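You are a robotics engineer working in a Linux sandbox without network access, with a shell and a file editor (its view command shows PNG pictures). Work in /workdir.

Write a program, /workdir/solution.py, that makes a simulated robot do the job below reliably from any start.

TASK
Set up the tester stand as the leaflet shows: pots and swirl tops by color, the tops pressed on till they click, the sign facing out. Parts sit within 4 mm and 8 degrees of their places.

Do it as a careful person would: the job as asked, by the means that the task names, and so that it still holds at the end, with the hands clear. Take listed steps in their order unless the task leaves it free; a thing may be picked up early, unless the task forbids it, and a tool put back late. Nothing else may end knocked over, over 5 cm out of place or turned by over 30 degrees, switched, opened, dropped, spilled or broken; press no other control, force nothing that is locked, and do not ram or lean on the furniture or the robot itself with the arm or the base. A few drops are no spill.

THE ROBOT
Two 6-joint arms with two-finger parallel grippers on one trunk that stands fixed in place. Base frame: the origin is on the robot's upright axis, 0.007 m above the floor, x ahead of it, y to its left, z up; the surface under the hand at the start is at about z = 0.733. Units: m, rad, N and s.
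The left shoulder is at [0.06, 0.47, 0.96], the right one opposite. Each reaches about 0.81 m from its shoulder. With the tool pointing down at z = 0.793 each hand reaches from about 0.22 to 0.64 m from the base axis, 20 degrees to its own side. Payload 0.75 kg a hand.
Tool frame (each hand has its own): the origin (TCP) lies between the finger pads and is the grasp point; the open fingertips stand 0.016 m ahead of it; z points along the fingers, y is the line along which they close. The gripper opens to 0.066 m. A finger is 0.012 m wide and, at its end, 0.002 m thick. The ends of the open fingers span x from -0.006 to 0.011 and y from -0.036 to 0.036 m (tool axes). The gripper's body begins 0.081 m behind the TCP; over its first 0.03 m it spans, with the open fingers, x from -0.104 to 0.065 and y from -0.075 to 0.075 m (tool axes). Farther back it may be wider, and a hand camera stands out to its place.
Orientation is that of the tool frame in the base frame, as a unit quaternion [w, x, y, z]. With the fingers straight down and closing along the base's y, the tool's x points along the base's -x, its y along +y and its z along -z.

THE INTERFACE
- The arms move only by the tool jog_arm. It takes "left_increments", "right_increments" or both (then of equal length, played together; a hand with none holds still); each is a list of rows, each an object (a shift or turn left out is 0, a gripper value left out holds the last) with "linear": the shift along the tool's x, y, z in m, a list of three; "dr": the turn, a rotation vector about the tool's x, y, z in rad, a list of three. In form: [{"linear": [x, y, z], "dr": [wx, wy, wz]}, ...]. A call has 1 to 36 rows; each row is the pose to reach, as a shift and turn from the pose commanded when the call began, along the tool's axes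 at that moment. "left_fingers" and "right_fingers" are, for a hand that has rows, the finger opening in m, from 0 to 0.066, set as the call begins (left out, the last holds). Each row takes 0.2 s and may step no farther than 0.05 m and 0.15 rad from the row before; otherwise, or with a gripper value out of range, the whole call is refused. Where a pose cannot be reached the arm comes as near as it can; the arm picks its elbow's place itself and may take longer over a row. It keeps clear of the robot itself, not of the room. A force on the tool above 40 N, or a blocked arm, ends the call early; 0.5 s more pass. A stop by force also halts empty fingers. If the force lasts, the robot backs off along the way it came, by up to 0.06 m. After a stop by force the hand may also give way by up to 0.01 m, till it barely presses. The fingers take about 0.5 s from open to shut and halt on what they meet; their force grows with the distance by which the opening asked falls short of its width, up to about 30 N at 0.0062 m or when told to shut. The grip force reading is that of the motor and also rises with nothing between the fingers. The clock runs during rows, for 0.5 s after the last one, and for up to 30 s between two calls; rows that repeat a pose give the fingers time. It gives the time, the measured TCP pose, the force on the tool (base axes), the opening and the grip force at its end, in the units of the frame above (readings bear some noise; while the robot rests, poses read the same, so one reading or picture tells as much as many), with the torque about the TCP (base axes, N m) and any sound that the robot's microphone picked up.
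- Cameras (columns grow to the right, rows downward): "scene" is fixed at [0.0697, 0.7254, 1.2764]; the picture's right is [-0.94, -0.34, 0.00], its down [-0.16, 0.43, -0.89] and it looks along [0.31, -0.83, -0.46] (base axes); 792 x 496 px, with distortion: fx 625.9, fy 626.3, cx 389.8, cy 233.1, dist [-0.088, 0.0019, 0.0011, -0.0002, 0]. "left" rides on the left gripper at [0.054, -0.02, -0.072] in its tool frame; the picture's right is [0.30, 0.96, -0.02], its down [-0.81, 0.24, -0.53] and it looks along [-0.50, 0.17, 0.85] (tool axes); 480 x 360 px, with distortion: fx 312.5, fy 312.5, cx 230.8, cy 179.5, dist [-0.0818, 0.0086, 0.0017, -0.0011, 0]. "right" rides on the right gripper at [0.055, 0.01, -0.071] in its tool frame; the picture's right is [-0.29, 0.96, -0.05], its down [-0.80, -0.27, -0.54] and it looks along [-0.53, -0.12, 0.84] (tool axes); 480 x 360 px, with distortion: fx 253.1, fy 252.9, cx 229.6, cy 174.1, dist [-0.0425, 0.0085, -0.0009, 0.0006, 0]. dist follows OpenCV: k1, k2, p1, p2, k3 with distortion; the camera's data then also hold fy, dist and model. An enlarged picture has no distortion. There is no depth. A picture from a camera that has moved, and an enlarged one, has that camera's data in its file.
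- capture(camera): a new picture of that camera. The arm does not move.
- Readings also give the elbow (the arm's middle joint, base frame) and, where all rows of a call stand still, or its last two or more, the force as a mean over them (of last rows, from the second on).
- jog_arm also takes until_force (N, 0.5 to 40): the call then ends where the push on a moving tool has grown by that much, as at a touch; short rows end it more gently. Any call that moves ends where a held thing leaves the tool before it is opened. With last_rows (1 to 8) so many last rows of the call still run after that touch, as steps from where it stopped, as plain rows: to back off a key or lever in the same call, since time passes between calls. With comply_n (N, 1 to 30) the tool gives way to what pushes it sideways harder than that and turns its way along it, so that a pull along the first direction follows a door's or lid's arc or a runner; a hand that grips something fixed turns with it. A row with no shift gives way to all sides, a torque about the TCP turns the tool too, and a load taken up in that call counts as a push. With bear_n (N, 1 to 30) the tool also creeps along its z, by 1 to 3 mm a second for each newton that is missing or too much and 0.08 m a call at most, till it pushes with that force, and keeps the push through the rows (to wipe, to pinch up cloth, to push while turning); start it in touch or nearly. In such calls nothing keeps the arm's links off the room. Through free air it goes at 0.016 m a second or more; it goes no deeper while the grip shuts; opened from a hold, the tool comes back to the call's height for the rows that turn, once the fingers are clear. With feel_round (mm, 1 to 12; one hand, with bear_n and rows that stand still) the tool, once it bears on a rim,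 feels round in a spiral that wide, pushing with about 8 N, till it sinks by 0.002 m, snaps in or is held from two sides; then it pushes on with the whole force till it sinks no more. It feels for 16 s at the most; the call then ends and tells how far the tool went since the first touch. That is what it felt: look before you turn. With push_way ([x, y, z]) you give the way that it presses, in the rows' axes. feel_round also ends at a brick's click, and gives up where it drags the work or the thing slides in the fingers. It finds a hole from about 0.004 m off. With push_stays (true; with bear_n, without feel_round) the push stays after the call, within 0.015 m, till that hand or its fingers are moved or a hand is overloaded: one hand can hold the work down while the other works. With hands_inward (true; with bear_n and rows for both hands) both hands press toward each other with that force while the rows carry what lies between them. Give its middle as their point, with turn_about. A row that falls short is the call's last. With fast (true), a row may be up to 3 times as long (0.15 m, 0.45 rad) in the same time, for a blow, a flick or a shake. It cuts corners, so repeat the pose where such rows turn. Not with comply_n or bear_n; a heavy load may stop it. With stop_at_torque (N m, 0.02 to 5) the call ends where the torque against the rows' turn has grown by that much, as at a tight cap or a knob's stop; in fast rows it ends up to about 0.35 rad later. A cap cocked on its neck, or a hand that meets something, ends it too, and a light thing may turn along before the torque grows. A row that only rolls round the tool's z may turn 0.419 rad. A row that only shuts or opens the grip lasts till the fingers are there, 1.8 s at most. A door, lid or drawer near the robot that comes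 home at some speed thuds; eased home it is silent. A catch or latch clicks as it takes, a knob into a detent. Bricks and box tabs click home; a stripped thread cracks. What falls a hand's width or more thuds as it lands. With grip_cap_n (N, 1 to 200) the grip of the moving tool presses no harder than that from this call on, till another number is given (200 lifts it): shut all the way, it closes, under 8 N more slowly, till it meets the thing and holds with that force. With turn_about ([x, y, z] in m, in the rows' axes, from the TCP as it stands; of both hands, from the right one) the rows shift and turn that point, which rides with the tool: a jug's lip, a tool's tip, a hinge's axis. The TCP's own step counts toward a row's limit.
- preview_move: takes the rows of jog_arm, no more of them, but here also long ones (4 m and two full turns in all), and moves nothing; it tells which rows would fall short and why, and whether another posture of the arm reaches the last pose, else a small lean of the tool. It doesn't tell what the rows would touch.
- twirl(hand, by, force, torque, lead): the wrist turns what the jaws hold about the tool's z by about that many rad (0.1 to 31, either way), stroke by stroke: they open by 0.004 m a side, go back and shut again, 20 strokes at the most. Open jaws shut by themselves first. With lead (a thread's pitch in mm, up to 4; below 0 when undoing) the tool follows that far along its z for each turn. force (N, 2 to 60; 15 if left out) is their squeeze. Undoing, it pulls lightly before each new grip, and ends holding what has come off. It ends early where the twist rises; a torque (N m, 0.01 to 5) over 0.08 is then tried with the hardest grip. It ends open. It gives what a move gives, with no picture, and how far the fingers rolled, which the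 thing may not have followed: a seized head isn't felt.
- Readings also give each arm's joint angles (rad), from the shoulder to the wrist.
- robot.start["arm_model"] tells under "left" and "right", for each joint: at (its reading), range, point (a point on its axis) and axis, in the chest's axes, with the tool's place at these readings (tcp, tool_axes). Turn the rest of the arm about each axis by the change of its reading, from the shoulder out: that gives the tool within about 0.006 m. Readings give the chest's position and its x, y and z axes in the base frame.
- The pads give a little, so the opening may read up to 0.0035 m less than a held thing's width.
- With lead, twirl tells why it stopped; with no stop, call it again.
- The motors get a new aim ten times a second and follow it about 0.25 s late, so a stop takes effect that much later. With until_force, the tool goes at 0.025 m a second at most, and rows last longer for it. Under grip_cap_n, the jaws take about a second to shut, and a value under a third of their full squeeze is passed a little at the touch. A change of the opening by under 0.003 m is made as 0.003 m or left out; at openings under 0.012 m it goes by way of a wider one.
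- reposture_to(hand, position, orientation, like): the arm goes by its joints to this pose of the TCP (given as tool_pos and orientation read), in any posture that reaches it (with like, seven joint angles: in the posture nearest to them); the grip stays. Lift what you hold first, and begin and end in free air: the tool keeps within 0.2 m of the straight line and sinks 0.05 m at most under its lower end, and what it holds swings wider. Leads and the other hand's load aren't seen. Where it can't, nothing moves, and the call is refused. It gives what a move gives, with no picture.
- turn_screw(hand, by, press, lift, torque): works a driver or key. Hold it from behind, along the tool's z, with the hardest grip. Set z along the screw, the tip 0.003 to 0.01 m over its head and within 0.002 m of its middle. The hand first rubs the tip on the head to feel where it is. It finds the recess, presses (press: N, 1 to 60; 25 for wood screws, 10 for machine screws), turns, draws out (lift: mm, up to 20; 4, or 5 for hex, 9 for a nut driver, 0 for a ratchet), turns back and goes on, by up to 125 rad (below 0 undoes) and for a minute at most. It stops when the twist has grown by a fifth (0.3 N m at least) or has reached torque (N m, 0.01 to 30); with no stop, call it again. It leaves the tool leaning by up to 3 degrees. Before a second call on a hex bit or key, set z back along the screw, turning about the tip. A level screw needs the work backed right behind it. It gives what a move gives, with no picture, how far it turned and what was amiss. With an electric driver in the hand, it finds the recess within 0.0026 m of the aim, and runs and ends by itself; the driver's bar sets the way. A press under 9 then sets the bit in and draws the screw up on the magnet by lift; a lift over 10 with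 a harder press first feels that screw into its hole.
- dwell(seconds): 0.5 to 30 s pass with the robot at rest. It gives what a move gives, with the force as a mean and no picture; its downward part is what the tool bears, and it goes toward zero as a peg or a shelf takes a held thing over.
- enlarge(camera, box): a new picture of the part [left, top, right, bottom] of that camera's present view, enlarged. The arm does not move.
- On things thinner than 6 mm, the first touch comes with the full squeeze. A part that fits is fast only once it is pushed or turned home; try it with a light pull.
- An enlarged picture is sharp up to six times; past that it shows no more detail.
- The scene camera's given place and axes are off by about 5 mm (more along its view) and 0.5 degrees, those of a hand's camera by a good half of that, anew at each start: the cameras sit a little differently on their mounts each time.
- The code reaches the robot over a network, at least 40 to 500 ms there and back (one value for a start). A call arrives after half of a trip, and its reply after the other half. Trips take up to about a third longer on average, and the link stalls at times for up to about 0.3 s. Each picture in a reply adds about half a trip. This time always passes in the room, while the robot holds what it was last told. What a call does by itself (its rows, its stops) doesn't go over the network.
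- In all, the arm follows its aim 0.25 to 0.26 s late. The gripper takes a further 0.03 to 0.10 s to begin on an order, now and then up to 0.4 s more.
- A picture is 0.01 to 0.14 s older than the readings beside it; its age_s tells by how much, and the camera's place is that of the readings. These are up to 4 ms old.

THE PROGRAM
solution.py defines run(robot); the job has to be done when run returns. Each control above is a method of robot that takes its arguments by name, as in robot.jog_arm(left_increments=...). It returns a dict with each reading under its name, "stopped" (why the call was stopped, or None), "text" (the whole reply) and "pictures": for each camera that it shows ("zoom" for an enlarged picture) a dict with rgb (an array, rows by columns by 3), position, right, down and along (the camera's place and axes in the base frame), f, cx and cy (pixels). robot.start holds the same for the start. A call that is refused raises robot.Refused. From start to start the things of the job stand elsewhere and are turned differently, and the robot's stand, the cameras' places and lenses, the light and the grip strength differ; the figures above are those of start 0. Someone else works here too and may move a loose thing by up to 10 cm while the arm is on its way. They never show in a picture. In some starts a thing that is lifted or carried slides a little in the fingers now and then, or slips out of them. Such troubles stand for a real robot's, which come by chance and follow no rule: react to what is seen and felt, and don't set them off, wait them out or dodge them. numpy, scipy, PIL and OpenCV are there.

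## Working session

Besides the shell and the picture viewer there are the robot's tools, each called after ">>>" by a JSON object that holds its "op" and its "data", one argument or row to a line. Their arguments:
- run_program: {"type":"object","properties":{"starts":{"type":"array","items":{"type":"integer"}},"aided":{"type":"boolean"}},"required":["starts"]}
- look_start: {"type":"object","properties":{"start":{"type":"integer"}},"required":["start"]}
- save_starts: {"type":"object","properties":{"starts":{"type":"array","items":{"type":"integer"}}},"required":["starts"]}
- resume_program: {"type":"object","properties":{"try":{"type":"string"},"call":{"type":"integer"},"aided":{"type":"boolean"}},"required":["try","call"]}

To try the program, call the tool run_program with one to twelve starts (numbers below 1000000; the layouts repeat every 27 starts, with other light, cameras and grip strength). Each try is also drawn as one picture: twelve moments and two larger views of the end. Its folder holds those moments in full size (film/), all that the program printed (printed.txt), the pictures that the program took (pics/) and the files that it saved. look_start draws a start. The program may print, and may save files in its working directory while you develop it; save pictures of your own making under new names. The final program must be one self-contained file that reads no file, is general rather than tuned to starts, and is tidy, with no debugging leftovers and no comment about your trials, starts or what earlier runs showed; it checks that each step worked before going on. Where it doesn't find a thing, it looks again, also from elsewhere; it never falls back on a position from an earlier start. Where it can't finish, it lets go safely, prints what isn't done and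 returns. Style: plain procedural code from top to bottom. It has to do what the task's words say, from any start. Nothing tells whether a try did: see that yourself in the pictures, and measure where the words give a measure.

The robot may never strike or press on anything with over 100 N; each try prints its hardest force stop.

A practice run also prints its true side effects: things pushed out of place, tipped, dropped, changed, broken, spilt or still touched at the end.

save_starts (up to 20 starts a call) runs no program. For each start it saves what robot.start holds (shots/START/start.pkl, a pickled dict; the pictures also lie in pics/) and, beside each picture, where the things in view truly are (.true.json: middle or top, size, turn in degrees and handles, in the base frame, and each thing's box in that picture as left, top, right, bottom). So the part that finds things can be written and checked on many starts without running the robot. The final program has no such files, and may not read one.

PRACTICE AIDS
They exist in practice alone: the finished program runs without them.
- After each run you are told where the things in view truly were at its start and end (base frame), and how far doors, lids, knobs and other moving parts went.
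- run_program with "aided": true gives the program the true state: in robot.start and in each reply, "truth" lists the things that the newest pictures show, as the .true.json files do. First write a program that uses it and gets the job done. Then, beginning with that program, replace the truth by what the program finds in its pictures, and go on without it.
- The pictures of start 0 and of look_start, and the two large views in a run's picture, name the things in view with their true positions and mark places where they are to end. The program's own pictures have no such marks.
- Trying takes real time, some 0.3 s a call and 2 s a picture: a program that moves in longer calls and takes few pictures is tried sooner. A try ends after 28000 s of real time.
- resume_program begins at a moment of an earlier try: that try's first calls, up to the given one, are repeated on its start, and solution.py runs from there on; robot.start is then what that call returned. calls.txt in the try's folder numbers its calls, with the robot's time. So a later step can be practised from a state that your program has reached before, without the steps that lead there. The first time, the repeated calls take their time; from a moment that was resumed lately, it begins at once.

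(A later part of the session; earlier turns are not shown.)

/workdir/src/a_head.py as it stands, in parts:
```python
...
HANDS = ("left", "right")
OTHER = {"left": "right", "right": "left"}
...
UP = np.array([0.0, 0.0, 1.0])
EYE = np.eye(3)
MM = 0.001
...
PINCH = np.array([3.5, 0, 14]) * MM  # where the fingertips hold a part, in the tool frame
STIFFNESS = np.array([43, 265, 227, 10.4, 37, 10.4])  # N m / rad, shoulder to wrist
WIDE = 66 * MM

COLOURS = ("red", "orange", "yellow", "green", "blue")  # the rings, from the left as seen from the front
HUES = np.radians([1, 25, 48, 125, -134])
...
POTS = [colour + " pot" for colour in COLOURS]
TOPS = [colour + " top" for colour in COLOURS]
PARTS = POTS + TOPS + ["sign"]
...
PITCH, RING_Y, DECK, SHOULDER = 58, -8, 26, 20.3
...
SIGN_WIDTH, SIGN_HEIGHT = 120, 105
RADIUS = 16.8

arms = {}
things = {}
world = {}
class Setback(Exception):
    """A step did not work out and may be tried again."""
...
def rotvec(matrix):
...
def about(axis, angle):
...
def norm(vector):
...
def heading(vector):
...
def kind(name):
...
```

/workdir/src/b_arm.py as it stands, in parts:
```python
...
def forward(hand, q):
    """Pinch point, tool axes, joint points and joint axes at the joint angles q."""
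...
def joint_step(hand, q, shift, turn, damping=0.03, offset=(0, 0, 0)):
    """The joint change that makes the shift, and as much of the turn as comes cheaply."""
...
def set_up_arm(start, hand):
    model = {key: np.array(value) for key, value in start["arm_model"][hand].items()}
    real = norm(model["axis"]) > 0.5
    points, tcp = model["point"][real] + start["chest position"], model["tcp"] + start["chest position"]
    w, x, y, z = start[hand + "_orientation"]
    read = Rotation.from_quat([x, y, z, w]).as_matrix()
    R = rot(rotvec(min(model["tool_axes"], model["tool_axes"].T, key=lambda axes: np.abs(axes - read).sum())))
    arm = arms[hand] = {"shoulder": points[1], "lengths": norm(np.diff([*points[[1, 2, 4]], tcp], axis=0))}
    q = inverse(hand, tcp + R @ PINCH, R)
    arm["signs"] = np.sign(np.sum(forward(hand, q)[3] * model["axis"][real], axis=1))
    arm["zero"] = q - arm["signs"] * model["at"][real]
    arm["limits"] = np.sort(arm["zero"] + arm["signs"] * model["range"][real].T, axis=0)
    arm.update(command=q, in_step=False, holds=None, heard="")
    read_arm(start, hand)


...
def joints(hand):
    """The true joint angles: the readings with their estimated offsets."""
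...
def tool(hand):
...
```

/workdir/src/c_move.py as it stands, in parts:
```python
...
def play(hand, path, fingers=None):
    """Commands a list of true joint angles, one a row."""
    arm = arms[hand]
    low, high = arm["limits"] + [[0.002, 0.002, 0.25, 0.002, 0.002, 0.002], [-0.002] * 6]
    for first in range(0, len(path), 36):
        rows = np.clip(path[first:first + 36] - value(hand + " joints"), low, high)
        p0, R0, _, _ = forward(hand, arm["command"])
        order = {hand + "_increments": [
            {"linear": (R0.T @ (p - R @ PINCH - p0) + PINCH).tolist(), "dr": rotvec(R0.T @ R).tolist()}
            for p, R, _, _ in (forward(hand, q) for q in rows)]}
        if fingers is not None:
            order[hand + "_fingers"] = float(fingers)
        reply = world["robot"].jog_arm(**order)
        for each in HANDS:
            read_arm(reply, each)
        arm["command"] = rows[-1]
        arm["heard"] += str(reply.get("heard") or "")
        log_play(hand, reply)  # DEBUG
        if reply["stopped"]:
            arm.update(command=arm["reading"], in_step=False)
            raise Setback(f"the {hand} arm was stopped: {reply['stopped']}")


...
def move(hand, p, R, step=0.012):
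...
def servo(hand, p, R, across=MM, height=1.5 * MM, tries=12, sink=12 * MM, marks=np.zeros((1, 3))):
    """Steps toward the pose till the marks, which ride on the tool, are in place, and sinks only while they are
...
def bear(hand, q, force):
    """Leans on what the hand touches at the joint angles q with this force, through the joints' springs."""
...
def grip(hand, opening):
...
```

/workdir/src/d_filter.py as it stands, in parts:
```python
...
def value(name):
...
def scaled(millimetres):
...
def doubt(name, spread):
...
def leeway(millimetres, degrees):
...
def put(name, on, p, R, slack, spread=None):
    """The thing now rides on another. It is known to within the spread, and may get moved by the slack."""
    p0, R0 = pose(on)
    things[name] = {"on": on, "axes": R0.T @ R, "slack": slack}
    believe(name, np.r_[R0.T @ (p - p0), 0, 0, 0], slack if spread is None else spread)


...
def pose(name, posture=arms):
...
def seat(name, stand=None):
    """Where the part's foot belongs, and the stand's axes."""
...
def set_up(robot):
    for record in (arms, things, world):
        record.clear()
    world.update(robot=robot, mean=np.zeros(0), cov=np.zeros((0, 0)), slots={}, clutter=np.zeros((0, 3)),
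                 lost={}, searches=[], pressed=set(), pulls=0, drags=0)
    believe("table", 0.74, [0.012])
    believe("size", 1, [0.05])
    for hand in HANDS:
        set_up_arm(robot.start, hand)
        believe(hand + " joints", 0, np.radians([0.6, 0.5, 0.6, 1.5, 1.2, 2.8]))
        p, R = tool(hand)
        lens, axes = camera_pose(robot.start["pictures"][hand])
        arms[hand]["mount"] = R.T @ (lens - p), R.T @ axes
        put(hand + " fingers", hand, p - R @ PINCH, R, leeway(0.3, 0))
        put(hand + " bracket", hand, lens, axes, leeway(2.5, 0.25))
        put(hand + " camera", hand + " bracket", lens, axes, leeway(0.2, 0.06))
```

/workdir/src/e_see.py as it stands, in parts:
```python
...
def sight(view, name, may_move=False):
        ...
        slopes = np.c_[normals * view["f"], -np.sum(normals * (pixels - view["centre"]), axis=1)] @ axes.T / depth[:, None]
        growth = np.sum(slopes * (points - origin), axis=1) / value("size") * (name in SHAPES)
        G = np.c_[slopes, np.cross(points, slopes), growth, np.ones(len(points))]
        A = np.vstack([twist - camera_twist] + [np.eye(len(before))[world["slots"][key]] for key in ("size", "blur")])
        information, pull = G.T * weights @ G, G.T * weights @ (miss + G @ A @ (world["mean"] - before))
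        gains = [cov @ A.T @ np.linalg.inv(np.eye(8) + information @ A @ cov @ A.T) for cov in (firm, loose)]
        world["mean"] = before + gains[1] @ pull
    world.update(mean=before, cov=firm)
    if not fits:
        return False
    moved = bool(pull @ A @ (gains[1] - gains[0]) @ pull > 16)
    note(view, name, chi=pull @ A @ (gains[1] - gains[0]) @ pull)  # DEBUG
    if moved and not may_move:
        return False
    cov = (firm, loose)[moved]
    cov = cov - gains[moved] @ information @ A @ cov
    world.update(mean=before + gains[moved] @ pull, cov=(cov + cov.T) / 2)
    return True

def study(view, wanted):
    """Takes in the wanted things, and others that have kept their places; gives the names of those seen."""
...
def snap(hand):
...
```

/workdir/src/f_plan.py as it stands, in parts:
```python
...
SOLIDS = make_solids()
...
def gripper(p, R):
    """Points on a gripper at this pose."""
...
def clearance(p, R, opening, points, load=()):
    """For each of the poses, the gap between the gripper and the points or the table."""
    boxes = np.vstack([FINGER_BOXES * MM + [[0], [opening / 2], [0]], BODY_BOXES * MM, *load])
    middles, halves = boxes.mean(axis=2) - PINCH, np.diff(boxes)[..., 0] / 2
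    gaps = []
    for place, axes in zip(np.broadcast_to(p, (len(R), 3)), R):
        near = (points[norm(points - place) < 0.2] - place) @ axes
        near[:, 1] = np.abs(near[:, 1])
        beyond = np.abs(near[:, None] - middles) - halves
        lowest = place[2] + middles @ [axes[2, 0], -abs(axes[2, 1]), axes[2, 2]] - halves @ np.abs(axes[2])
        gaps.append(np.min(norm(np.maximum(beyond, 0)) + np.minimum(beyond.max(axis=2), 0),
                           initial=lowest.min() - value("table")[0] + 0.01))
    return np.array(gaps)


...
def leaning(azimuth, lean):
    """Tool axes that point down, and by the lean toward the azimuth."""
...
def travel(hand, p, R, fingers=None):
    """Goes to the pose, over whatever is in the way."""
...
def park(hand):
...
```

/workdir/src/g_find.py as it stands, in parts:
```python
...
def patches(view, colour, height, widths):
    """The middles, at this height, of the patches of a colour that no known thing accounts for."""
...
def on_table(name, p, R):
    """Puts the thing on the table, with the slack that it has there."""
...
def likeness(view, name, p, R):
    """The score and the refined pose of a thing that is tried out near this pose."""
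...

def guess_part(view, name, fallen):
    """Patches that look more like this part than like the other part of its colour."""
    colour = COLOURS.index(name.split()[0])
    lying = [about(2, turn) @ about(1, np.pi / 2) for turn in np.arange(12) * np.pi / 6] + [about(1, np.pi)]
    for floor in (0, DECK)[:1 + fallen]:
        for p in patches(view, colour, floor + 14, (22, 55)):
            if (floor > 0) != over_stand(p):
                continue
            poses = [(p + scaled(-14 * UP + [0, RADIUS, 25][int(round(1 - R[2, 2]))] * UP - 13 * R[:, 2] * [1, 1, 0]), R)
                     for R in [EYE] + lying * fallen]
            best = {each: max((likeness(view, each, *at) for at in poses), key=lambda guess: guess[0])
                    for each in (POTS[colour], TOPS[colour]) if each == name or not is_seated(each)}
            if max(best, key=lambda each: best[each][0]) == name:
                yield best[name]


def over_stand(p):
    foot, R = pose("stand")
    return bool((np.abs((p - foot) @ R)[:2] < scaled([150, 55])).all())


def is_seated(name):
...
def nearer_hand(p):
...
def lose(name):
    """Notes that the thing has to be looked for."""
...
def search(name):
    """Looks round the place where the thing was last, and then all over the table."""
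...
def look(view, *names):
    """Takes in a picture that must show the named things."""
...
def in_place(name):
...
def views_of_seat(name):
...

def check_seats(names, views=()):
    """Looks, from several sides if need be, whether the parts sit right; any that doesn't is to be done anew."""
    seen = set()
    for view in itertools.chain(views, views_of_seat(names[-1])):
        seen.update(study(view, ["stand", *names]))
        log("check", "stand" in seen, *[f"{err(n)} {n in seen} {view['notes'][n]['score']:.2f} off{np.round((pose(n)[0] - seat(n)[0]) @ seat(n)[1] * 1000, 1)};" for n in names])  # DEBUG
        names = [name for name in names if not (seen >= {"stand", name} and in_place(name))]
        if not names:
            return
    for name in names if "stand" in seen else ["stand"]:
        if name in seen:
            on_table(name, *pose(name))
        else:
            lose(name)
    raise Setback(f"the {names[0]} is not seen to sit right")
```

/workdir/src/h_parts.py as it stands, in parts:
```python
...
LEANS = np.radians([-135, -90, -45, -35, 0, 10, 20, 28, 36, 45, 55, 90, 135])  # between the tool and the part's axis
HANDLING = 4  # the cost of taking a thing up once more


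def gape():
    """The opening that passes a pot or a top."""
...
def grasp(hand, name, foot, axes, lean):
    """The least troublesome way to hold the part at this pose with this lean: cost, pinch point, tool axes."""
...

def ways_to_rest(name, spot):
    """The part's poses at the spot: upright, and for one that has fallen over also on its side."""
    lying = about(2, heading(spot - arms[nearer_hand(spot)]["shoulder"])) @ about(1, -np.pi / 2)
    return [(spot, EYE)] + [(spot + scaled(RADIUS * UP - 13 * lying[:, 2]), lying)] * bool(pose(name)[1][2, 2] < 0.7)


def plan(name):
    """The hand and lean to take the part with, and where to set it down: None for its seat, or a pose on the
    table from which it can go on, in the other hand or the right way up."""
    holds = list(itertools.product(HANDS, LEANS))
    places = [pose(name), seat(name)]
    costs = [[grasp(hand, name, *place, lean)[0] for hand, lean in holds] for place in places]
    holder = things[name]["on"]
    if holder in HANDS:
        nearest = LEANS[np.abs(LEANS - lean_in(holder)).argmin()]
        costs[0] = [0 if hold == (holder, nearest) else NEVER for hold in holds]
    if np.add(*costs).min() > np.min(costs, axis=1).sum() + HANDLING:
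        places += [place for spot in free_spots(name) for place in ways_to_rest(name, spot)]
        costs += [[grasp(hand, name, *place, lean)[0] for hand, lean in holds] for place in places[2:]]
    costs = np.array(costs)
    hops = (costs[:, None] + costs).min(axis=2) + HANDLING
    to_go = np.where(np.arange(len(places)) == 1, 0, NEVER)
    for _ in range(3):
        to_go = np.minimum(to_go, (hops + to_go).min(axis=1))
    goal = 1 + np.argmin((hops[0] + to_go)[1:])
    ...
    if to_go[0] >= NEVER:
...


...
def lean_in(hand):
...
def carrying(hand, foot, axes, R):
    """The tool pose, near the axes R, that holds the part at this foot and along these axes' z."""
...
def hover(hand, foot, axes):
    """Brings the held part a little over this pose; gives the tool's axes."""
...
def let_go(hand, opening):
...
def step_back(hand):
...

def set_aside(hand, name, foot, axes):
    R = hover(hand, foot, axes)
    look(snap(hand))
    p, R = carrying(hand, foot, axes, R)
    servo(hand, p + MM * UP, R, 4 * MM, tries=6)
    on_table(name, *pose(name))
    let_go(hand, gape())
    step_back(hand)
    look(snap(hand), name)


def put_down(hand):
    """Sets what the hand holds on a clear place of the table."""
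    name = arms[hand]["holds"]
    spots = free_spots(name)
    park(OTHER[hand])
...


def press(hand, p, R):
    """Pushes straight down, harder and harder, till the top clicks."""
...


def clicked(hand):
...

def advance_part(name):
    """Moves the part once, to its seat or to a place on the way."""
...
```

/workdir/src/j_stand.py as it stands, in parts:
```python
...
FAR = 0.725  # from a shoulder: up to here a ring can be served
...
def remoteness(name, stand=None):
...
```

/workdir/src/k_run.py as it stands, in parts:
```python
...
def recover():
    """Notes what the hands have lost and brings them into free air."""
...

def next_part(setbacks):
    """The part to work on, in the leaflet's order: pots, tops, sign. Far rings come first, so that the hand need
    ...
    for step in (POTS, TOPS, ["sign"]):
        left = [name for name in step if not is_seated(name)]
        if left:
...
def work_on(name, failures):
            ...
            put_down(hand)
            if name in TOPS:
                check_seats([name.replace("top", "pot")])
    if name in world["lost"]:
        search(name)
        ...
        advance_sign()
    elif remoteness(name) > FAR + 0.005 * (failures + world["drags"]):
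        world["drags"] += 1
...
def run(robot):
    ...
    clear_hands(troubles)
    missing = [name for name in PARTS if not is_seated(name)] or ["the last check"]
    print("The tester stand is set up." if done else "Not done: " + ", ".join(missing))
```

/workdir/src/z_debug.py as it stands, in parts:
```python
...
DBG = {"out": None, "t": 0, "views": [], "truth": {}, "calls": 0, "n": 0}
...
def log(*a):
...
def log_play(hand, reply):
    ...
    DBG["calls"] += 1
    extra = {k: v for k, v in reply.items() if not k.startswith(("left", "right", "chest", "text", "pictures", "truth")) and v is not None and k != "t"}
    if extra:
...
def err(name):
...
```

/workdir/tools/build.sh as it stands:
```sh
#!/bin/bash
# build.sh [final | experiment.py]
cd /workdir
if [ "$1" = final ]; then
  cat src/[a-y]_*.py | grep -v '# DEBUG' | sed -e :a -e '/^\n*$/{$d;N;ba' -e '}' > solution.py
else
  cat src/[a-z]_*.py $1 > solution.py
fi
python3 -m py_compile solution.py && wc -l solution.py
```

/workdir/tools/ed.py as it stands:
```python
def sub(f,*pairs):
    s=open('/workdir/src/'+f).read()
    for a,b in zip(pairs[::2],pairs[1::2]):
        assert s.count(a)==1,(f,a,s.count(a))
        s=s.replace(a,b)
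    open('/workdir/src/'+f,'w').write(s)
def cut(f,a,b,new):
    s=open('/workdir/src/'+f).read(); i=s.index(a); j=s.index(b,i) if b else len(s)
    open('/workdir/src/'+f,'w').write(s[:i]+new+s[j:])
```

View /workdir/tmp/m.png

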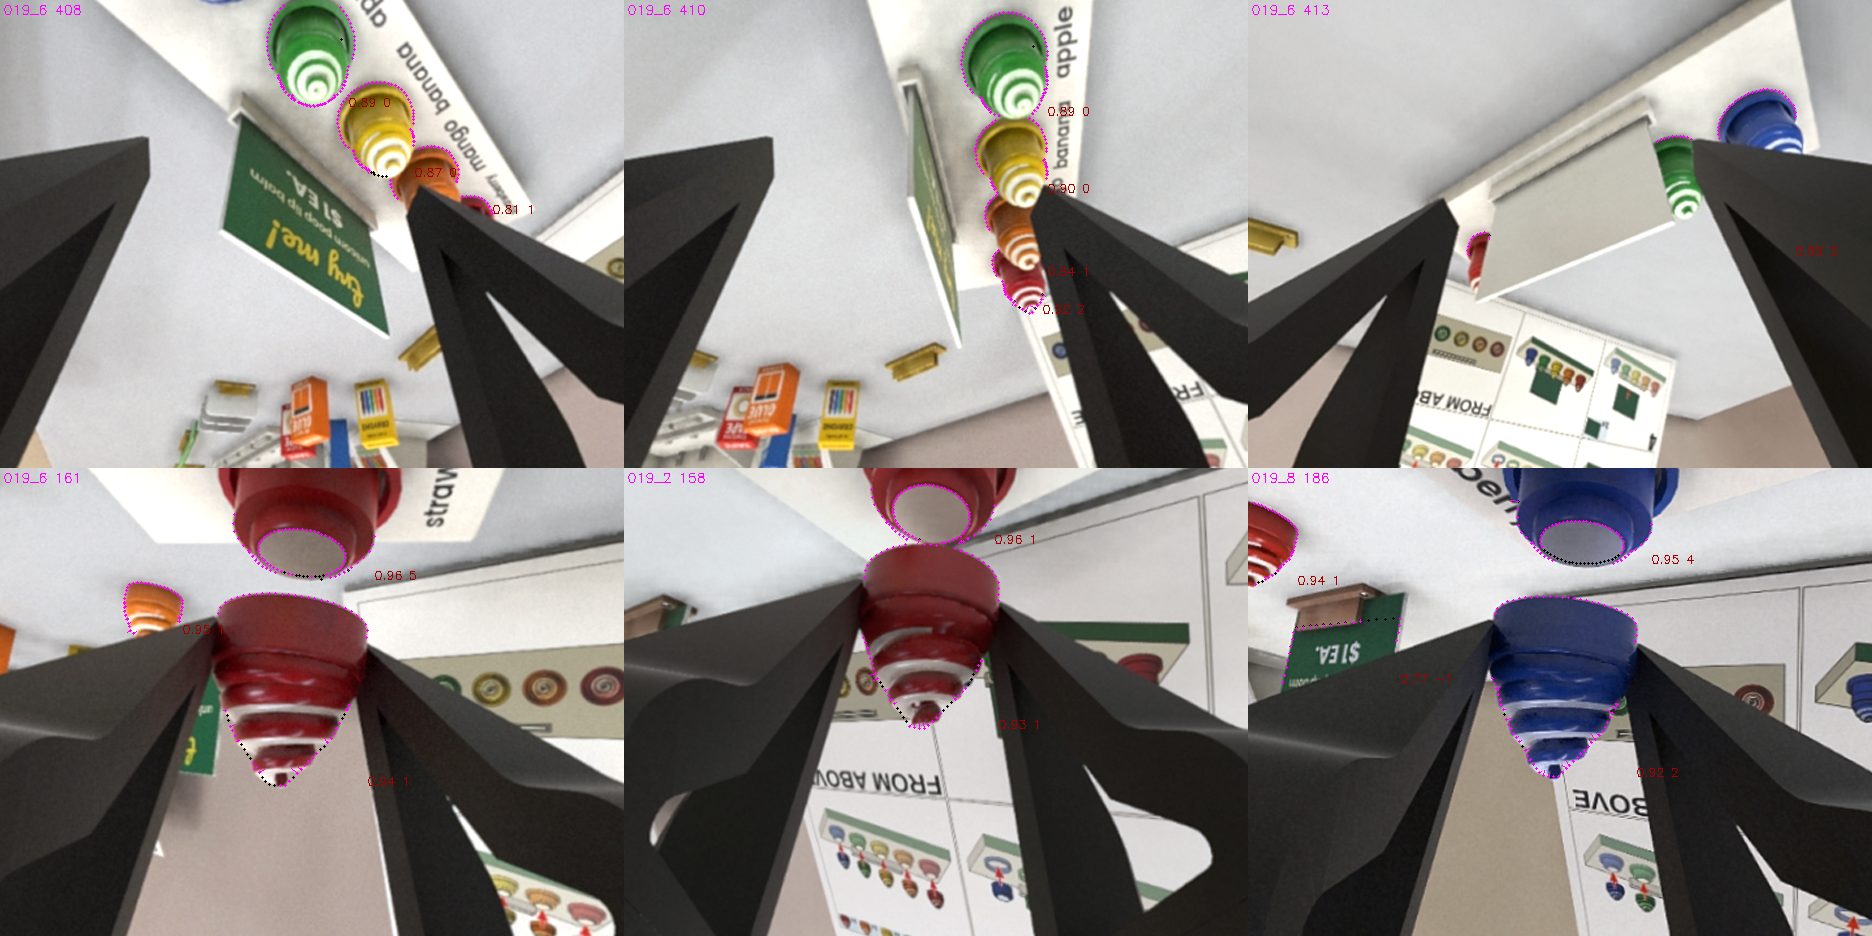

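```bash
cd /workdir && cat > tmp/exp.py <<'E'
def run(robot):
    set_up(robot); recover(); park('left')
    h='right'
    for x,y in [(.15,-.15),(.15,0),(.12,-.15),(.17,-.25)]:
        p0,R0,_,_=forward(h,arms[h]['command']); R=leaning(0,0)
        rows=[{"linear":(R0.T@(np.array([x,y,z])-R@PINCH-p0)+PINCH).tolist(),"dr":rotvec(R0.T@R).tolist()} for z in np.arange(1.0,.74,-.01)]
        log(x,y,robot.preview_move(right_increments=rows)['text'][:230])
    R=leaning(0,.6)
    travel(h,np.array([.42,0,.86]),R)
    global log_play
    log_play=lambda hand,reply: log(reply['text'][:200],'...',reply['text'][-450:],[k for k in reply.keys() if '_' not in k], reply['stopped'])
    move(h,np.array([.27,0,.83]),R); 
    move(h,np.array([.25,0,.775]),R); log(tool(h)[0])
E
tools/build.sh tmp/exp.py; python3 tools/tr.py 8 | cut -c1-150
```

```text
1629 solution.py
START 8 [0.3359, 0.1086, 1.0097] [0.3176, -0.1539, 1.0264] scene [ 0.1652 -0.7032  1.2029] [621, 318, 282]
   tester stand [0.542, 0.015, 0.766] [0.299, 0.11, 0.044] -2.0 0 [0.744, 0.788]
   tester sign [0.665, -0.245, 0.803] [0.119, 0.003, 0.105] -97.0 0 [0.75, 0.855]
   tester pot [0.034, 0.034, 0.025] r(0.33,0.35) o(0.50,0.33) y(0.61,0.33) g(0.34,-0.07) b(0.48,-0.23)
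   swirl top [0.034, 0.034, 0.036] r(0.59,-0.19) o(0.52,0.17) y(0.42,-0.12) g(0.42,-0.18) b(0.59,0.11)
```

>>> {"op": "run_program", "data": {
  "starts": [8],
  "aided": true
}}

```text
start 8: the program ran to its end; ended at 13 s after 10 calls; force stops 0; side effects: none; picture: runs/021_start8/film.png
truly, at the start (base frame, m): tester stand middle [0.542, 0.015, 0.766], turned -2.0 degrees; red tester pot middle [0.333, 0.352, 0.757], turned -80.0 degrees; orange tester pot middle [0.503, 0.328, 0.757], turned -149.0 degrees; yellow tester pot middle [0.609, 0.33, 0.757], turned 153.0 degrees; green tester pot middle [0.343, -0.073, 0.757], turned -147.0 degrees; blue tester pot middle [0.478, -0.225, 0.757], turned 123.0 degrees; tester sign middle [0.665, -0.245, 0.803], turned -97.0 degrees; red swirl top middle [0.592, -0.192, 0.762], turned 88.0 degrees; orange swirl top middle [0.521, 0.174, 0.762], turned 17.0 degrees; yellow swirl top middle [0.425, -0.115, 0.762], turned -167.0 degrees; green swirl top middle [0.425, -0.182, 0.762], turned 11.0 degrees; blue swirl top middle [0.593, 0.111, 0.762], turned -50.0 degrees; glue stick pack middle [0.516, -0.388, 0.792], turned -89.0 degrees; shelf divider middle [0.42, -0.435, 0.774], turned -97.0 degrees; shelf divider middle [0.431, -0.477, 0.774], turned -98.0 degrees; shelf divider middle [0.41, -0.515, 0.774], turned -97.0 degrees
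truly, at the end (base frame, m): tester stand middle [0.542, 0.015, 0.766], turned -2.0 degrees; red tester pot middle [0.333, 0.352, 0.757], turned -80.0 degrees; orange tester pot middle [0.503, 0.328, 0.757], turned -149.0 degrees; yellow tester pot middle [0.609, 0.33, 0.757], turned 153.0 degrees; green tester pot middle [0.343, -0.073, 0.757], turned -147.0 degrees; blue tester pot middle [0.478, -0.225, 0.757], turned 123.0 degrees; tester sign middle [0.665, -0.245, 0.803], turned -97.0 degrees; red swirl top middle [0.592, -0.192, 0.762], turned 88.0 degrees; orange swirl top middle [0.521, 0.174, 0.762], turned 17.0 degrees; yellow swirl top middle [0.425, -0.115, 0.762], turned -167.0 degrees; green swirl top middle [0.425, -0.182, 0.762], turned 11.0 degrees; blue swirl top middle [0.593, 0.111, 0.762], turned -50.0 degrees
```

```bash
cd /workdir && grep -v -E "^(left|right)_" runs/021_start8/out.txt | cut -c1-400
```

```text
[5 #3] 0.15 -0.15 right hand would fall short: row 18, 19, 20, 21, 22, 23, 24, 25, 26 (row 18: the arm would meet the robot's body; short by 0.01 m and 0.0 rad; no clear posture reaches the last pose from here)
[5 #3] 0.15 0 right hand would fall short: row 18, 19, 20, 21, 22, 23, 24, 25, 26 (row 18: the arm would meet the robot's body; short by 0.01 m and 0.0 rad; no clear posture reaches the last pose from here)
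[5 #3] 0.12 -0.15 right hand would fall short: row 18, 19, 20, 21, 22, 23, 24, 25, 26 (row 18: the arm would meet the robot's body; short by 0.01 m and 0.0 rad; no clear posture reaches the last pose from here)
[5 #3] 0.17 -0.25 right hand would fall short: row 18, 19, 20, 21, 22, 23, 24, 25, 26 (row 18: the arm would meet the robot's body; short by 0.01 m and 0.0 rad; no clear posture reaches the last pose from here)
[8 #4] t: 11.7
right joints allow a turn about the tool's z of: [1.222, -4.712]
chest position: [-0.0, -0.0001, 0.96]
chest axes: [[1.0, 0.0, 0.0], [0.0, 1.0, 0.0], [0.0, 0.0, 1.0]] ['stopped', 'text', 't', "right joints allow a turn about the tool's z of", 'chest position', 'chest axes', 'truth', 'pictures'] None
[8 #4] t: 13.1
l ... opening: 0.0659
right hand out of reach, approached as far as the arm can: row 4 (row 4: the arm would meet the robot's body; short by 0.009 m and 0.0 rad)
right joints allow a turn about the tool's z of: [0.349, -0.349]
chest position: [-0.0, -0.0001, 0.96]
chest axes: [[1.0, 0.0, 0.0], [0.0, 1.0, 0.0], [0.0, 0.0, 1.0]] ['stopped', 'text', 't', 'right hand out of reach, approached as far as the arm can', "right joints allow a turn about the tool's z of", 'chest position', 'chest axes', 'truth', 'pictures'] None
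[8 #4] [0.256 0.001 0.793]
```

```bash
cd /workdir
cat > tmp/e1.py <<'E'
exec(open('/workdir/tools/ed.py').read())
sub('a_head.py','WIDE = 66 * MM\n','WIDE = 66 * MM\nLEDGE = np.array([0.21, 0.87])  # x and z within which the arms refuse to go, for the robot\'s own body is there\n')
sub('b_arm.py','in_step=False, holds=None, heard="")','in_step=False, holds=None)')
sub('c_move.py','''        arm["heard"] += str(reply.get("heard") or "")
''','''        world["heard"] += str(reply.get("heard") or "")
''','''        if reply["stopped"]:
''','''        if reply["stopped"] or "out of reach" in reply["text"]:
''','''{reply['stopped']}")''','''{reply['stopped'] or 'out of reach'}")''')
sub('d_filter.py','searches=[], pressed=set(), pulls=0','searches=[], heard="", pulls=0',
 '"axes": R0.T @ R, "slack": slack}','"axes": R0.T @ R, "slack": slack, "clicked": False}')
sub('f_plan.py','''        gaps.append(np.min(norm(np.maximum(beyond, 0)) + np.minimum(beyond.max(axis=2), 0),
                           initial=lowest.min() - value("table")[0] + 0.01))
''','''        fixed = min(lowest.min() - value("table")[0] + 0.01, (gripper(place, axes)[:, ::2] - LEDGE).max(axis=1).min())
        gaps.append(np.min(norm(np.maximum(beyond, 0)) + np.minimum(beyond.max(axis=2), 0), initial=fixed))
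''','and the points or the table."""','and the points, the table or the robot\'s body."""')
sub('e_see.py','''    if not fits:
        return False
    moved''','''    if not fits:  # what is on the stand may show too little outline; then its colour in the right place will do
        pixel = norm(pose(name, view["posture"])[0] - pose(view["camera"], view["posture"])[0]) / view["f"][0]
        return ("stand" in (name, things[name]["on"]) and np.average(scores, weights=areas) > 0.85
                and np.average(norm(shifts), weights=areas) * pixel < 2.5 * MM)
    moved''')
cut('g_find.py','def guess_part(','def over_stand','''def resting(name, spot, R):
    """The pose of a part that lies at the spot with these axes."""
    points = scaled(SOLIDS[kind(name)]) @ R.T
    return spot - np.r_[points[:, :2].mean(axis=0), points[:, 2].min()], R


def guess_part(view, name, fallen):
    """Patches that look more like this part than like the other part of its colour."""
    colour = COLOURS.index(name.split()[0])
    for floor in (0, DECK)[:1 + fallen]:
        for p in patches(view, colour, floor + 14, (22, 55)):
            if (floor > 0) != over_stand(p):
                continue
            best = {}
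            for each in {name, *itertools.filterfalse(is_seated, (POTS[colour], TOPS[colour]))}:
                lying = [*about(2, np.arange(12) * np.pi / 6) @ about(1, TOPPLED[kind(each)])] + [about(1, np.pi)] * (each in POTS)
                best[each] = max((likeness(view, each, *resting(each, p - scaled(14) * UP, R)) for R in [EYE] + lying * fallen),
                                 key=lambda guess: guess[0])
            if best[name][0] >= max(guess[0] for guess in best.values()):
                yield best[name]


''')
sub('a_head.py','RADIUS = 16.8\n','RADIUS = 16.8\nTOPPLED = {"pot": np.radians(90), "top": np.radians(123)}  # the tilt of one that lies on its side\n')
cut('g_find.py','def check_seats(',None,'''def check_seats(names, views=()):
    """Looks, from several sides if need be, whether the parts sit right; one that doesn't is to be done anew."""
    seen = set()
    while names:
        name = names[-1]
        for view in itertools.chain(views, views_of_seat(name)):
            seen.update(study(view, ["stand", *names]))
            log("check", "stand" in seen, *[f"{err(n)} {n in seen} {view['notes'][n]['score']:.2f} off{np.round((pose(n)[0] - seat(n)[0]) @ seat(n)[1] * 1000, 1)};" for n in names[::-1]])  # DEBUG
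            names = [each for each in names if not (seen >= {"stand", each} and in_place(each))]
            if name not in names:
                break
        else:
            if seen >= {"stand", name}:
                on_table(name, *pose(name))
            else:
                lose(name if "stand" in seen else "stand")
            raise Setback(f"the {name} is not seen to sit right")


''')
cut('h_parts.py','def ways_to_rest(','def plan(','''def ways_to_rest(name, spot):
    """The part's poses at the spot: upright, and for one that has fallen over also on its side, or on its rim,
    from which it drops upright."""
    tilts = [0] + [-TOPPLED[kind(name)], ON_RIM] * bool(pose(name)[1][2, 2] < 0.7 or things[name]["on"] in HANDS)
    away = about(2, heading(spot - arms[nearer_hand(spot)]["shoulder"]))
    return [resting(name, spot, away @ about(1, tilt)) for tilt in tilts]


''')
sub('h_parts.py','HANDLING = 4  # the cost of taking a thing up once more\n','''HANDLING = 4  # the cost of taking a thing up once more
ON_RIM = np.radians(38)
CONE_WIDTH, CONE_HEIGHT = 19, 24  # where fingers that are this far apart meet a top's swirl, in mm
''')
cut('h_parts.py','def set_aside(','def put_down','''def set_aside(hand, name, foot, axes):
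    R = hover(hand, foot, axes)
    look(snap(hand))
    p, R = carrying(hand, foot, axes, R)
    servo(hand, p + MM * UP, R, 4 * MM, tries=6)
    if tool(hand)[0][2] > p[2] + 0.007:
        world["clutter"] = np.vstack([world["clutter"], foot])
        raise Setback(f"the {name} did not come down on the table")
    on_table(name, *(resting(name, np.r_[foot[:2], value("table")], EYE) if axes[2, 2] > 0.7 else pose(name)))
    let_go(hand, gape())
    step_back(hand)
    look(snap(hand), name)


''')
cut('h_parts.py','def press(','def advance_part','''def clicked():
    return "snap" in world["heard"] or "click" in world["heard"]


def press(hand, p, R, most, give):
    """Pushes straight down, harder and harder, till the top clicks or the fingers slide down it."""
    arm, sideways = arms[hand], np.zeros(3)
    for force in range(9, most + 9, 3):
        here, axes = tool(hand)
        if clicked() or norm(arm["force"]) > most or here[2] < p[2] - give:
            break
        step = joint_step(hand, joints(hand), (p - here) * [1, 1, 0], rotvec(R @ axes.T))
        bear(hand, joints(hand) + step, sideways - force * UP)
        sideways += arm["force"] * [0.5, 0.5, 0]
        log("press", force, np.round((tool(hand)[0] - p) * 1000, 1), arm["force"], arm["opening"])  # DEBUG


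def on_stand(name):
    put(name, "stand", *seat(name), leeway(3, 6), leeway([0.7, 0.7, 0.4], 0.7))


def set_in(hand, name):
    """Sets a pot into its ring, or a top on to its pot and presses it as hard as the grip allows."""
    below = [name.replace("top", "pot")] * (name in TOPS)
    R = hover(hand, *seat(name))
    look(snap(hand), "stand", *below)
    foot, axes = seat(name)
    for pot in below:
        if not in_place(pot):
            check_seats([pot])
        foot[:2] = (pose(pot)[0] + scaled(SHOULDER) * pose(pot)[1][:, 2])[:2]
    p, level = carrying(hand, foot, axes, R)
    if norm((p - tool(hand)[0])[:2]) > 0.012 or norm(rotvec(level @ R.T)) > 0.12:
        raise Setback(f"the {name} or the stand has shifted")
    rim, world["heard"] = scaled(4.3 if below else 7), ""
    for _ in range(3):
        servo(hand, p + (rim + 3 * MM) * UP, level, 0.8 * MM)
        servo(hand, p + 0.3 * rim * UP, level, 2.5 * MM, tries=3, sink=5 * MM)
        doubt("stand", leeway([0.3, 0.3, 0], [0, 0, 0.1]))
        if tool(hand)[0][2] < p[2] + 0.72 * rim:
            break
    else:
        raise Setback(f"the {name} catches on the rim")
    if below and not DBG.get("cone"):  # DEBUG
        pass  # DEBUG
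        press(hand, p, level, 15, 1.6 * MM)
    on_stand(name)
    let_go(hand, gape() - 0.002)
    things[name]["clicked"] = clicked()
    step_back(hand)
    check_seats([name], [snap(hand)])


def press_home(name):
    """Presses a top that stands on its pot by its swirl, which the fingers cannot slide past."""
    (cost, p, R), hand = min(((grasp(hand, name, *seat(name), lean), hand) for hand in HANDS for lean in LEANS),
                             key=lambda option: option[0][0])
    park(OTHER[hand])
    travel(hand, p + 0.05 * UP, R, gape())
    look(snap(hand), "stand", name)
    if norm((pose(name)[0] - p)[:2]) > 0.008:
        raise Setback("the stand has been moved")
    corner = R @ [np.clip(-10 * R[2, 0], -5, 5), 0, 2] * MM  # the fingertips' lowest
    p = pose(name)[0] + scaled(CONE_HEIGHT) * UP - corner
    grip(hand, scaled(CONE_WIDTH))
    servo(hand, p + 0.014 * UP, R, 2 * MM, 4 * MM, tries=6)
    servo(hand, p + 0.005 * UP, R, 1.2 * MM, tries=6)
    servo(hand, p, R, 2.5 * MM, tries=2, sink=5 * MM)
    world["heard"] = ""
    press(hand, p, R, 32, 0.012)
    bear(hand, joints(hand), 0 * UP)
    things[name]["clicked"] = clicked()
    doubt("stand", leeway([0.3, 0.3, 0], [0, 0, 0.1]))
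    grip(hand, gape())
    step_back(hand)
    check_seats([name], [snap(hand)])
    if not things[name]["clicked"]:
        raise Setback(f"the {name} did not click")


''')
sub('k_run.py','''def next_part(setbacks):''','''def is_done(name):
    return is_seated(name) and (name not in TOPS or things[name]["clicked"])


def next_part(setbacks):''','for name in step if not is_seated(name)]','for name in step if not is_done(name)]',
'''    elif remoteness(name) > FAR''','''    elif is_seated(name):
        press_home(name)
    elif remoteness(name) > FAR''','for name in PARTS if not is_seated(name)]','for name in PARTS if not is_done(name)]',
'''            if name in TOPS:
                check_seats([name.replace("top", "pot")])
''','')
sub('z_debug.py','''if not k.startswith(("left", "right", "chest",''','''if not k.startswith(("left_", "right_", "left joints", "right joints", "chest",''')
E
python3 tmp/e1.py; cat > tmp/exp.py <<'E'
DBG["cone"]=True
E
tools/build.sh tmp/exp.py
```

```text
1672 solution.py
```

```bash
cd /workdir && cat > tmp/e1.py <<'E'
exec(open('/workdir/tools/ed.py').read())
sub('h_parts.py','''    tilts = [0] + [-TOPPLED[kind(name)], ON_RIM] * bool(pose(name)[1][2, 2] < 0.7 or things[name]["on"] in HANDS)
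''','''    holder = things[name]["on"]
    fallen = abs(lean_in(holder)) > 1.05 if holder in HANDS else pose(name)[1][2, 2] < 0.7
''','for tilt in tilts]','for tilt in [0] + [-TOPPLED[kind(name)], ON_RIM] * bool(fallen)]')
E
python3 tmp/e1.py; tools/build.sh tmp/exp.py
cat > tools/pr.py <<'E'
import sys,glob,re
for d in sorted(sum((glob.glob(f'/workdir/runs/{r}_start*') for r in sys.argv[1:]),[])):
    print('==',d[-11:]); row=[]; name=''; first=''
    for l in open(d+'/out.txt'):
        m=re.search(r"plan (\w+) top \('(\w)\w+', np.float64\(([-\d.e]+)",l)
        if m: name=f"{m[1]:6s} {m[2]} {float(m[3])*57.3:3.0f}"
        m=re.search(r'press (\d+) \[(.*?)\] \[(.*?)\] (.*)',l)
        if m:
            p=list(map(float,m[2].split())); f=list(map(float,m[3].split())); w=float(m[4])*1000
            row.append(f"{f[2]:.0f}N:{p[2]:.1f}({(p[0]**2+p[1]**2)**.5:.0f})"+(f"w{w:.0f}" if w<29 else ''))
        elif 'snap' in l: row.append('SNAP')
        elif row and ('check' in l or 'SETB' in l or 'look' in l): print(name,*row); row=[]
E
```

```text
1673 solution.py
```

>>> {"op": "run_program", "data": {
  "starts": [5,2,1,8],
  "aided": true
}}

```text
start 5: the program ran to its end; ended at 558 s after 365 calls; force stops 0; side effects: none; picture: runs/022_start5/film.png
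truly, at the start (base frame, m): tester stand middle [0.425, -0.028, 0.752], turned 5.0 degrees; red tester pot middle [0.501, -0.225, 0.743], turned -159.0 degrees; orange tester pot middle [0.421, 0.13, 0.743], turned -48.0 degrees; yellow tester pot middle [0.481, 0.164, 0.743], turned -120.0 degrees; green tester pot middle [0.599, 0.114, 0.743], turned -88.0 degrees; blue tester pot middle [0.334, 0.164, 0.743], turned 67.0 degrees; tester sign middle [0.685, -0.34, 0.787], turned -90.0 degrees; red swirl top middle [0.649, -0.235, 0.748], turned 152.0 degrees; orange swirl top middle [0.409, -0.15, 0.748], turned -126.0 degrees; yellow swirl top middle [0.427, -0.339, 0.748], turned 62.0 degrees; green swirl top middle [0.485, -0.339, 0.748], turned -59.0 degrees; blue swirl top middle [0.446, 0.271, 0.748], turned -58.0 degrees; glue stick pack middle [0.536, -0.47, 0.774], turned -77.0 degrees; shelf divider middle [0.466, -0.544, 0.76], turned -90.0 degrees
truly, at the end (base frame, m): tester stand middle [0.425, -0.028, 0.752], turned 5.0 degrees; red tester pot middle [0.315, -0.046, 0.768], turned -144.0 degrees; orange tester pot middle [0.37, -0.04, 0.768], turned -47.0 degrees; green tester pot middle [0.481, -0.031, 0.768], turned -104.0 degrees; blue tester pot middle [0.536, -0.026, 0.768], turned 23.0 degrees; tester sign middle [0.421, 0.013, 0.806], turned 5.0 degrees; red swirl top middle [0.315, -0.046, 0.793], turned -27.0 degrees; orange swirl top middle [0.37, -0.04, 0.793], turned -128.0 degrees; green swirl top middle [0.481, -0.031, 0.793], turned -32.0 degrees; blue swirl top middle [0.536, -0.026, 0.793], turned 47.0 degrees; shelf divider middle [0.466, -0.544, 0.76], turned -90.0 degrees; glue stick pack middle [0.536, -0.47, 0.774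], turned -77.0 degrees; shelf divider middle [0.466, -0.584, 0.76], turned -90.0 degrees; shelf divider middle [0.466, -0.624, 0.76], turned -90.0 degrees; tape pack middle [0.604, -0.608, 0.769], turned -122.0 degrees; crayon box middle [0.682, -0.476, 0.778], turned -154.0 degrees
The tester stand is set up.

start 2: the program ran to its end; ended at 550 s after 410 calls; force stops 0; side effects: none; picture: runs/022_start2/film.png
truly, at the start (base frame, m): tester stand middle [0.486, 0.054, 0.77], turned -161.0 degrees; red tester pot middle [0.565, 0.224, 0.761], turned 18.0 degrees; orange tester pot middle [0.644, -0.112, 0.761], turned -151.0 degrees; yellow tester pot middle [0.447, 0.168, 0.761], turned -171.0 degrees; green tester pot middle [0.575, -0.206, 0.761], turned 105.0 degrees; blue tester pot middle [0.352, -0.128, 0.761], turned 74.0 degrees; tester sign middle [0.69, -0.189, 0.807], turned -80.0 degrees; red swirl top middle [0.306, 0.256, 0.766], turned 135.0 degrees; orange swirl top middle [0.415, -0.27, 0.766], turned -89.0 degrees; yellow swirl top middle [0.341, 0.176, 0.766], turned 43.0 degrees; green swirl top middle [0.469, -0.084, 0.766], turned -139.0 degrees; blue swirl top middle [0.384, 0.281, 0.766], turned 28.0 degrees; shelf divider middle [0.51, -0.428, 0.778], turned -80.0 degrees; glue stick pack middle [0.587, -0.387, 0.792], turned -55.0 degrees
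truly, at the end (base frame, m): tester stand middle [0.486, 0.054, 0.77], turned -161.0 degrees; red tester pot middle [0.595, 0.101, 0.787], turned 34.0 degrees; orange tester pot middle [0.539, 0.081, 0.787], turned -107.0 degrees; yellow tester pot middle [0.483, 0.062, 0.787], turned -157.0 degrees; green tester pot middle [0.427, 0.043, 0.787], turned 138.0 degrees; blue tester pot middle [0.372, 0.024, 0.787], turned 88.0 degrees; tester sign middle [0.5, 0.014, 0.828], turned -161.0 degrees; red swirl top middle [0.595, 0.101, 0.813], turned -87.0 degrees; orange swirl top middle [0.539, 0.081, 0.813], turned -76.0 degrees; yellow swirl top middle [0.483, 0.062, 0.813], turned 58.0 degrees; green swirl top middle [0.427, 0.043, 0.813], turned -124.0 degrees; blue swirl top middle [0.372, 0.024, 0.813], turned 44.0 degrees; shelf divider middle [0.51, -0.428, 0.778], turned -80.0 degrees; shelf divider middle [0.525, -0.51, 0.778], turned -80.0 degrees; shelf divider middle [0.55, -0.462, 0.778], turned -79.0 degrees; glue stick pack middle [0.587, -0.387, 0.792], turned -55.0 degrees
The tester stand is set up.

start 1: the program ran to its end; ended at 549 s after 374 calls; force stops 0; side effects: none; picture: runs/022_start1/film.png
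truly, at the start (base frame, m): tester stand middle [0.489, 0.054, 0.763], turned -111.0 degrees; red tester pot middle [0.683, -0.146, 0.753], turned 126.0 degrees; orange tester pot middle [0.396, -0.265, 0.753], turned 113.0 degrees; yellow tester pot middle [0.322, 0.135, 0.753], turned -130.0 degrees; green tester pot middle [0.552, 0.287, 0.753], turned -134.0 degrees; blue tester pot middle [0.427, -0.139, 0.753], turned -77.0 degrees; tester sign middle [0.673, -0.24, 0.799], turned -92.0 degrees; red swirl top middle [0.484, 0.306, 0.759], turned -159.0 degrees; orange swirl top middle [0.625, 0.231, 0.759], turned 147.0 degrees; yellow swirl top middle [0.515, -0.233, 0.759], turned -37.0 degrees; green swirl top middle [0.453, 0.349, 0.759], turned 169.0 degrees; blue swirl top middle [0.617, -0.095, 0.759], turned -102.0 degrees; shelf divider middle [0.445, -0.438, 0.769], turned -92.0 degrees; glue stick pack middle [0.563, -0.393, 0.786], turned -132.0 degrees; shelf divider middle [0.444, -0.476, 0.769], turned -92.0 degrees; shelf divider middle [0.443, -0.514, 0.769], turned -92.0 degrees
truly, at the end (base frame, m): tester stand middle [0.489, 0.054, 0.763], turned -111.0 degrees; red tester pot middle [0.523, 0.164, 0.779], turned -156.0 degrees; orange tester pot middle [0.502, 0.111, 0.779], turned 141.0 degrees; yellow tester pot middle [0.482, 0.057, 0.779], turned -142.0 degrees; green tester pot middle [0.461, 0.005, 0.779], turned -178.0 degrees; blue tester pot middle [0.44, -0.049, 0.779], turned -77.0 degrees; tester sign middle [0.676, -0.24, 0.799], turned -92.0 degrees; red swirl top middle [0.523, 0.164, 0.804], turned 147.0 degrees; orange swirl top middle [0.502, 0.111, 0.804], turned 115.0 degrees; yellow swirl top middle [0.482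, 0.057, 0.804], turned 42.0 degrees; green swirl top middle [0.461, 0.005, 0.804], turned 154.0 degrees; blue swirl top middle [0.652, -0.021, 0.759], turned -97.0 degrees; shelf divider middle [0.445, -0.438, 0.769], turned -92.0 degrees; shelf divider middle [0.444, -0.476, 0.769], turned -92.0 degrees; shelf divider middle [0.443, -0.514, 0.769], turned -92.0 degrees; tape pack middle [0.547, -0.494, 0.78], turned -120.0 degrees
Setback: the blue top is not where it was
Setback: there is no way to bring the blue top to its place
Setback: there is no way to bring the blue top to its place
Setback: there is no way to bring the blue top to its place
Setback: there is no way to bring the blue top to its place
Setback: there is no way to bring the blue top to its place
Setback: there is no way to bring the blue top to its place
Setback: there is no way to bring the blue top to its place
Setback: there is no way to bring the blue top to its place
Setback: there is no way to bring the blue top to its place
Not done: blue top, sign

start 8: the program ran to its end; ended at 601 s after 406 calls; force stops 0; side effects: none; picture: runs/022_start8/film.png
truly, at the start (base frame, m): tester stand middle [0.542, 0.015, 0.766], turned -2.0 degrees; red tester pot middle [0.333, 0.352, 0.757], turned -80.0 degrees; orange tester pot middle [0.503, 0.328, 0.757], turned -149.0 degrees; yellow tester pot middle [0.609, 0.33, 0.757], turned 153.0 degrees; green tester pot middle [0.343, -0.073, 0.757], turned -147.0 degrees; blue tester pot middle [0.478, -0.225, 0.757], turned 123.0 degrees; tester sign middle [0.665, -0.245, 0.803], turned -97.0 degrees; red swirl top middle [0.592, -0.192, 0.762], turned 88.0 degrees; orange swirl top middle [0.521, 0.174,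 0.762], turned 17.0 degrees; yellow swirl top middle [0.425, -0.115, 0.762], turned -167.0 degrees; green swirl top middle [0.425, -0.182, 0.762], turned 11.0 degrees; blue swirl top middle [0.593, 0.111, 0.762], turned -50.0 degrees; glue stick pack middle [0.516, -0.388, 0.792], turned -89.0 degrees; shelf divider middle [0.42, -0.435, 0.774], turned -97.0 degrees; shelf divider middle [0.431, -0.477, 0.774], turned -98.0 degrees; shelf divider middle [0.41, -0.515, 0.774], turned -97.0 degrees
truly, at the end (base frame, m): tester stand middle [0.498, -0.003, 0.766], turned 0.0 degrees; red tester pot middle [0.383, -0.012, 0.783], turned -170.0 degrees; orange tester pot middle [0.44, -0.011, 0.783], turned 152.0 degrees; yellow tester pot middle [0.498, -0.011, 0.783], turned 81.0 degrees; green tester pot middle [0.556, -0.011, 0.783], turned 172.0 degrees; blue tester pot middle [0.613, -0.011, 0.783], turned 91.0 degrees; tester sign middle [0.498, 0.04, 0.822], turned 1.0 degrees; red swirl top middle [0.383, -0.012, 0.808], turned 120.0 degrees; orange swirl top middle [0.44, -0.011, 0.808], turned 1.0 degrees; yellow swirl top middle [0.498, -0.011, 0.808], turned 175.0 degrees; green swirl top middle [0.556, -0.011, 0.808], turned -96.0 degrees; blue swirl top middle [0.613, -0.011, 0.808], turned -7.0 degrees; shelf divider middle [0.42, -0.435, 0.774], turned -97.0 degrees; shelf divider middle [0.41, -0.515, 0.774], turned -97.0 degrees; shelf divider middle [0.431, -0.477, 0.774], turned -98.0 degrees; glue stick pack middle [0.516, -0.388, 0.792], turned -89.0 degrees
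Setback: the orange top is not where it was
The tester stand is set up.
```

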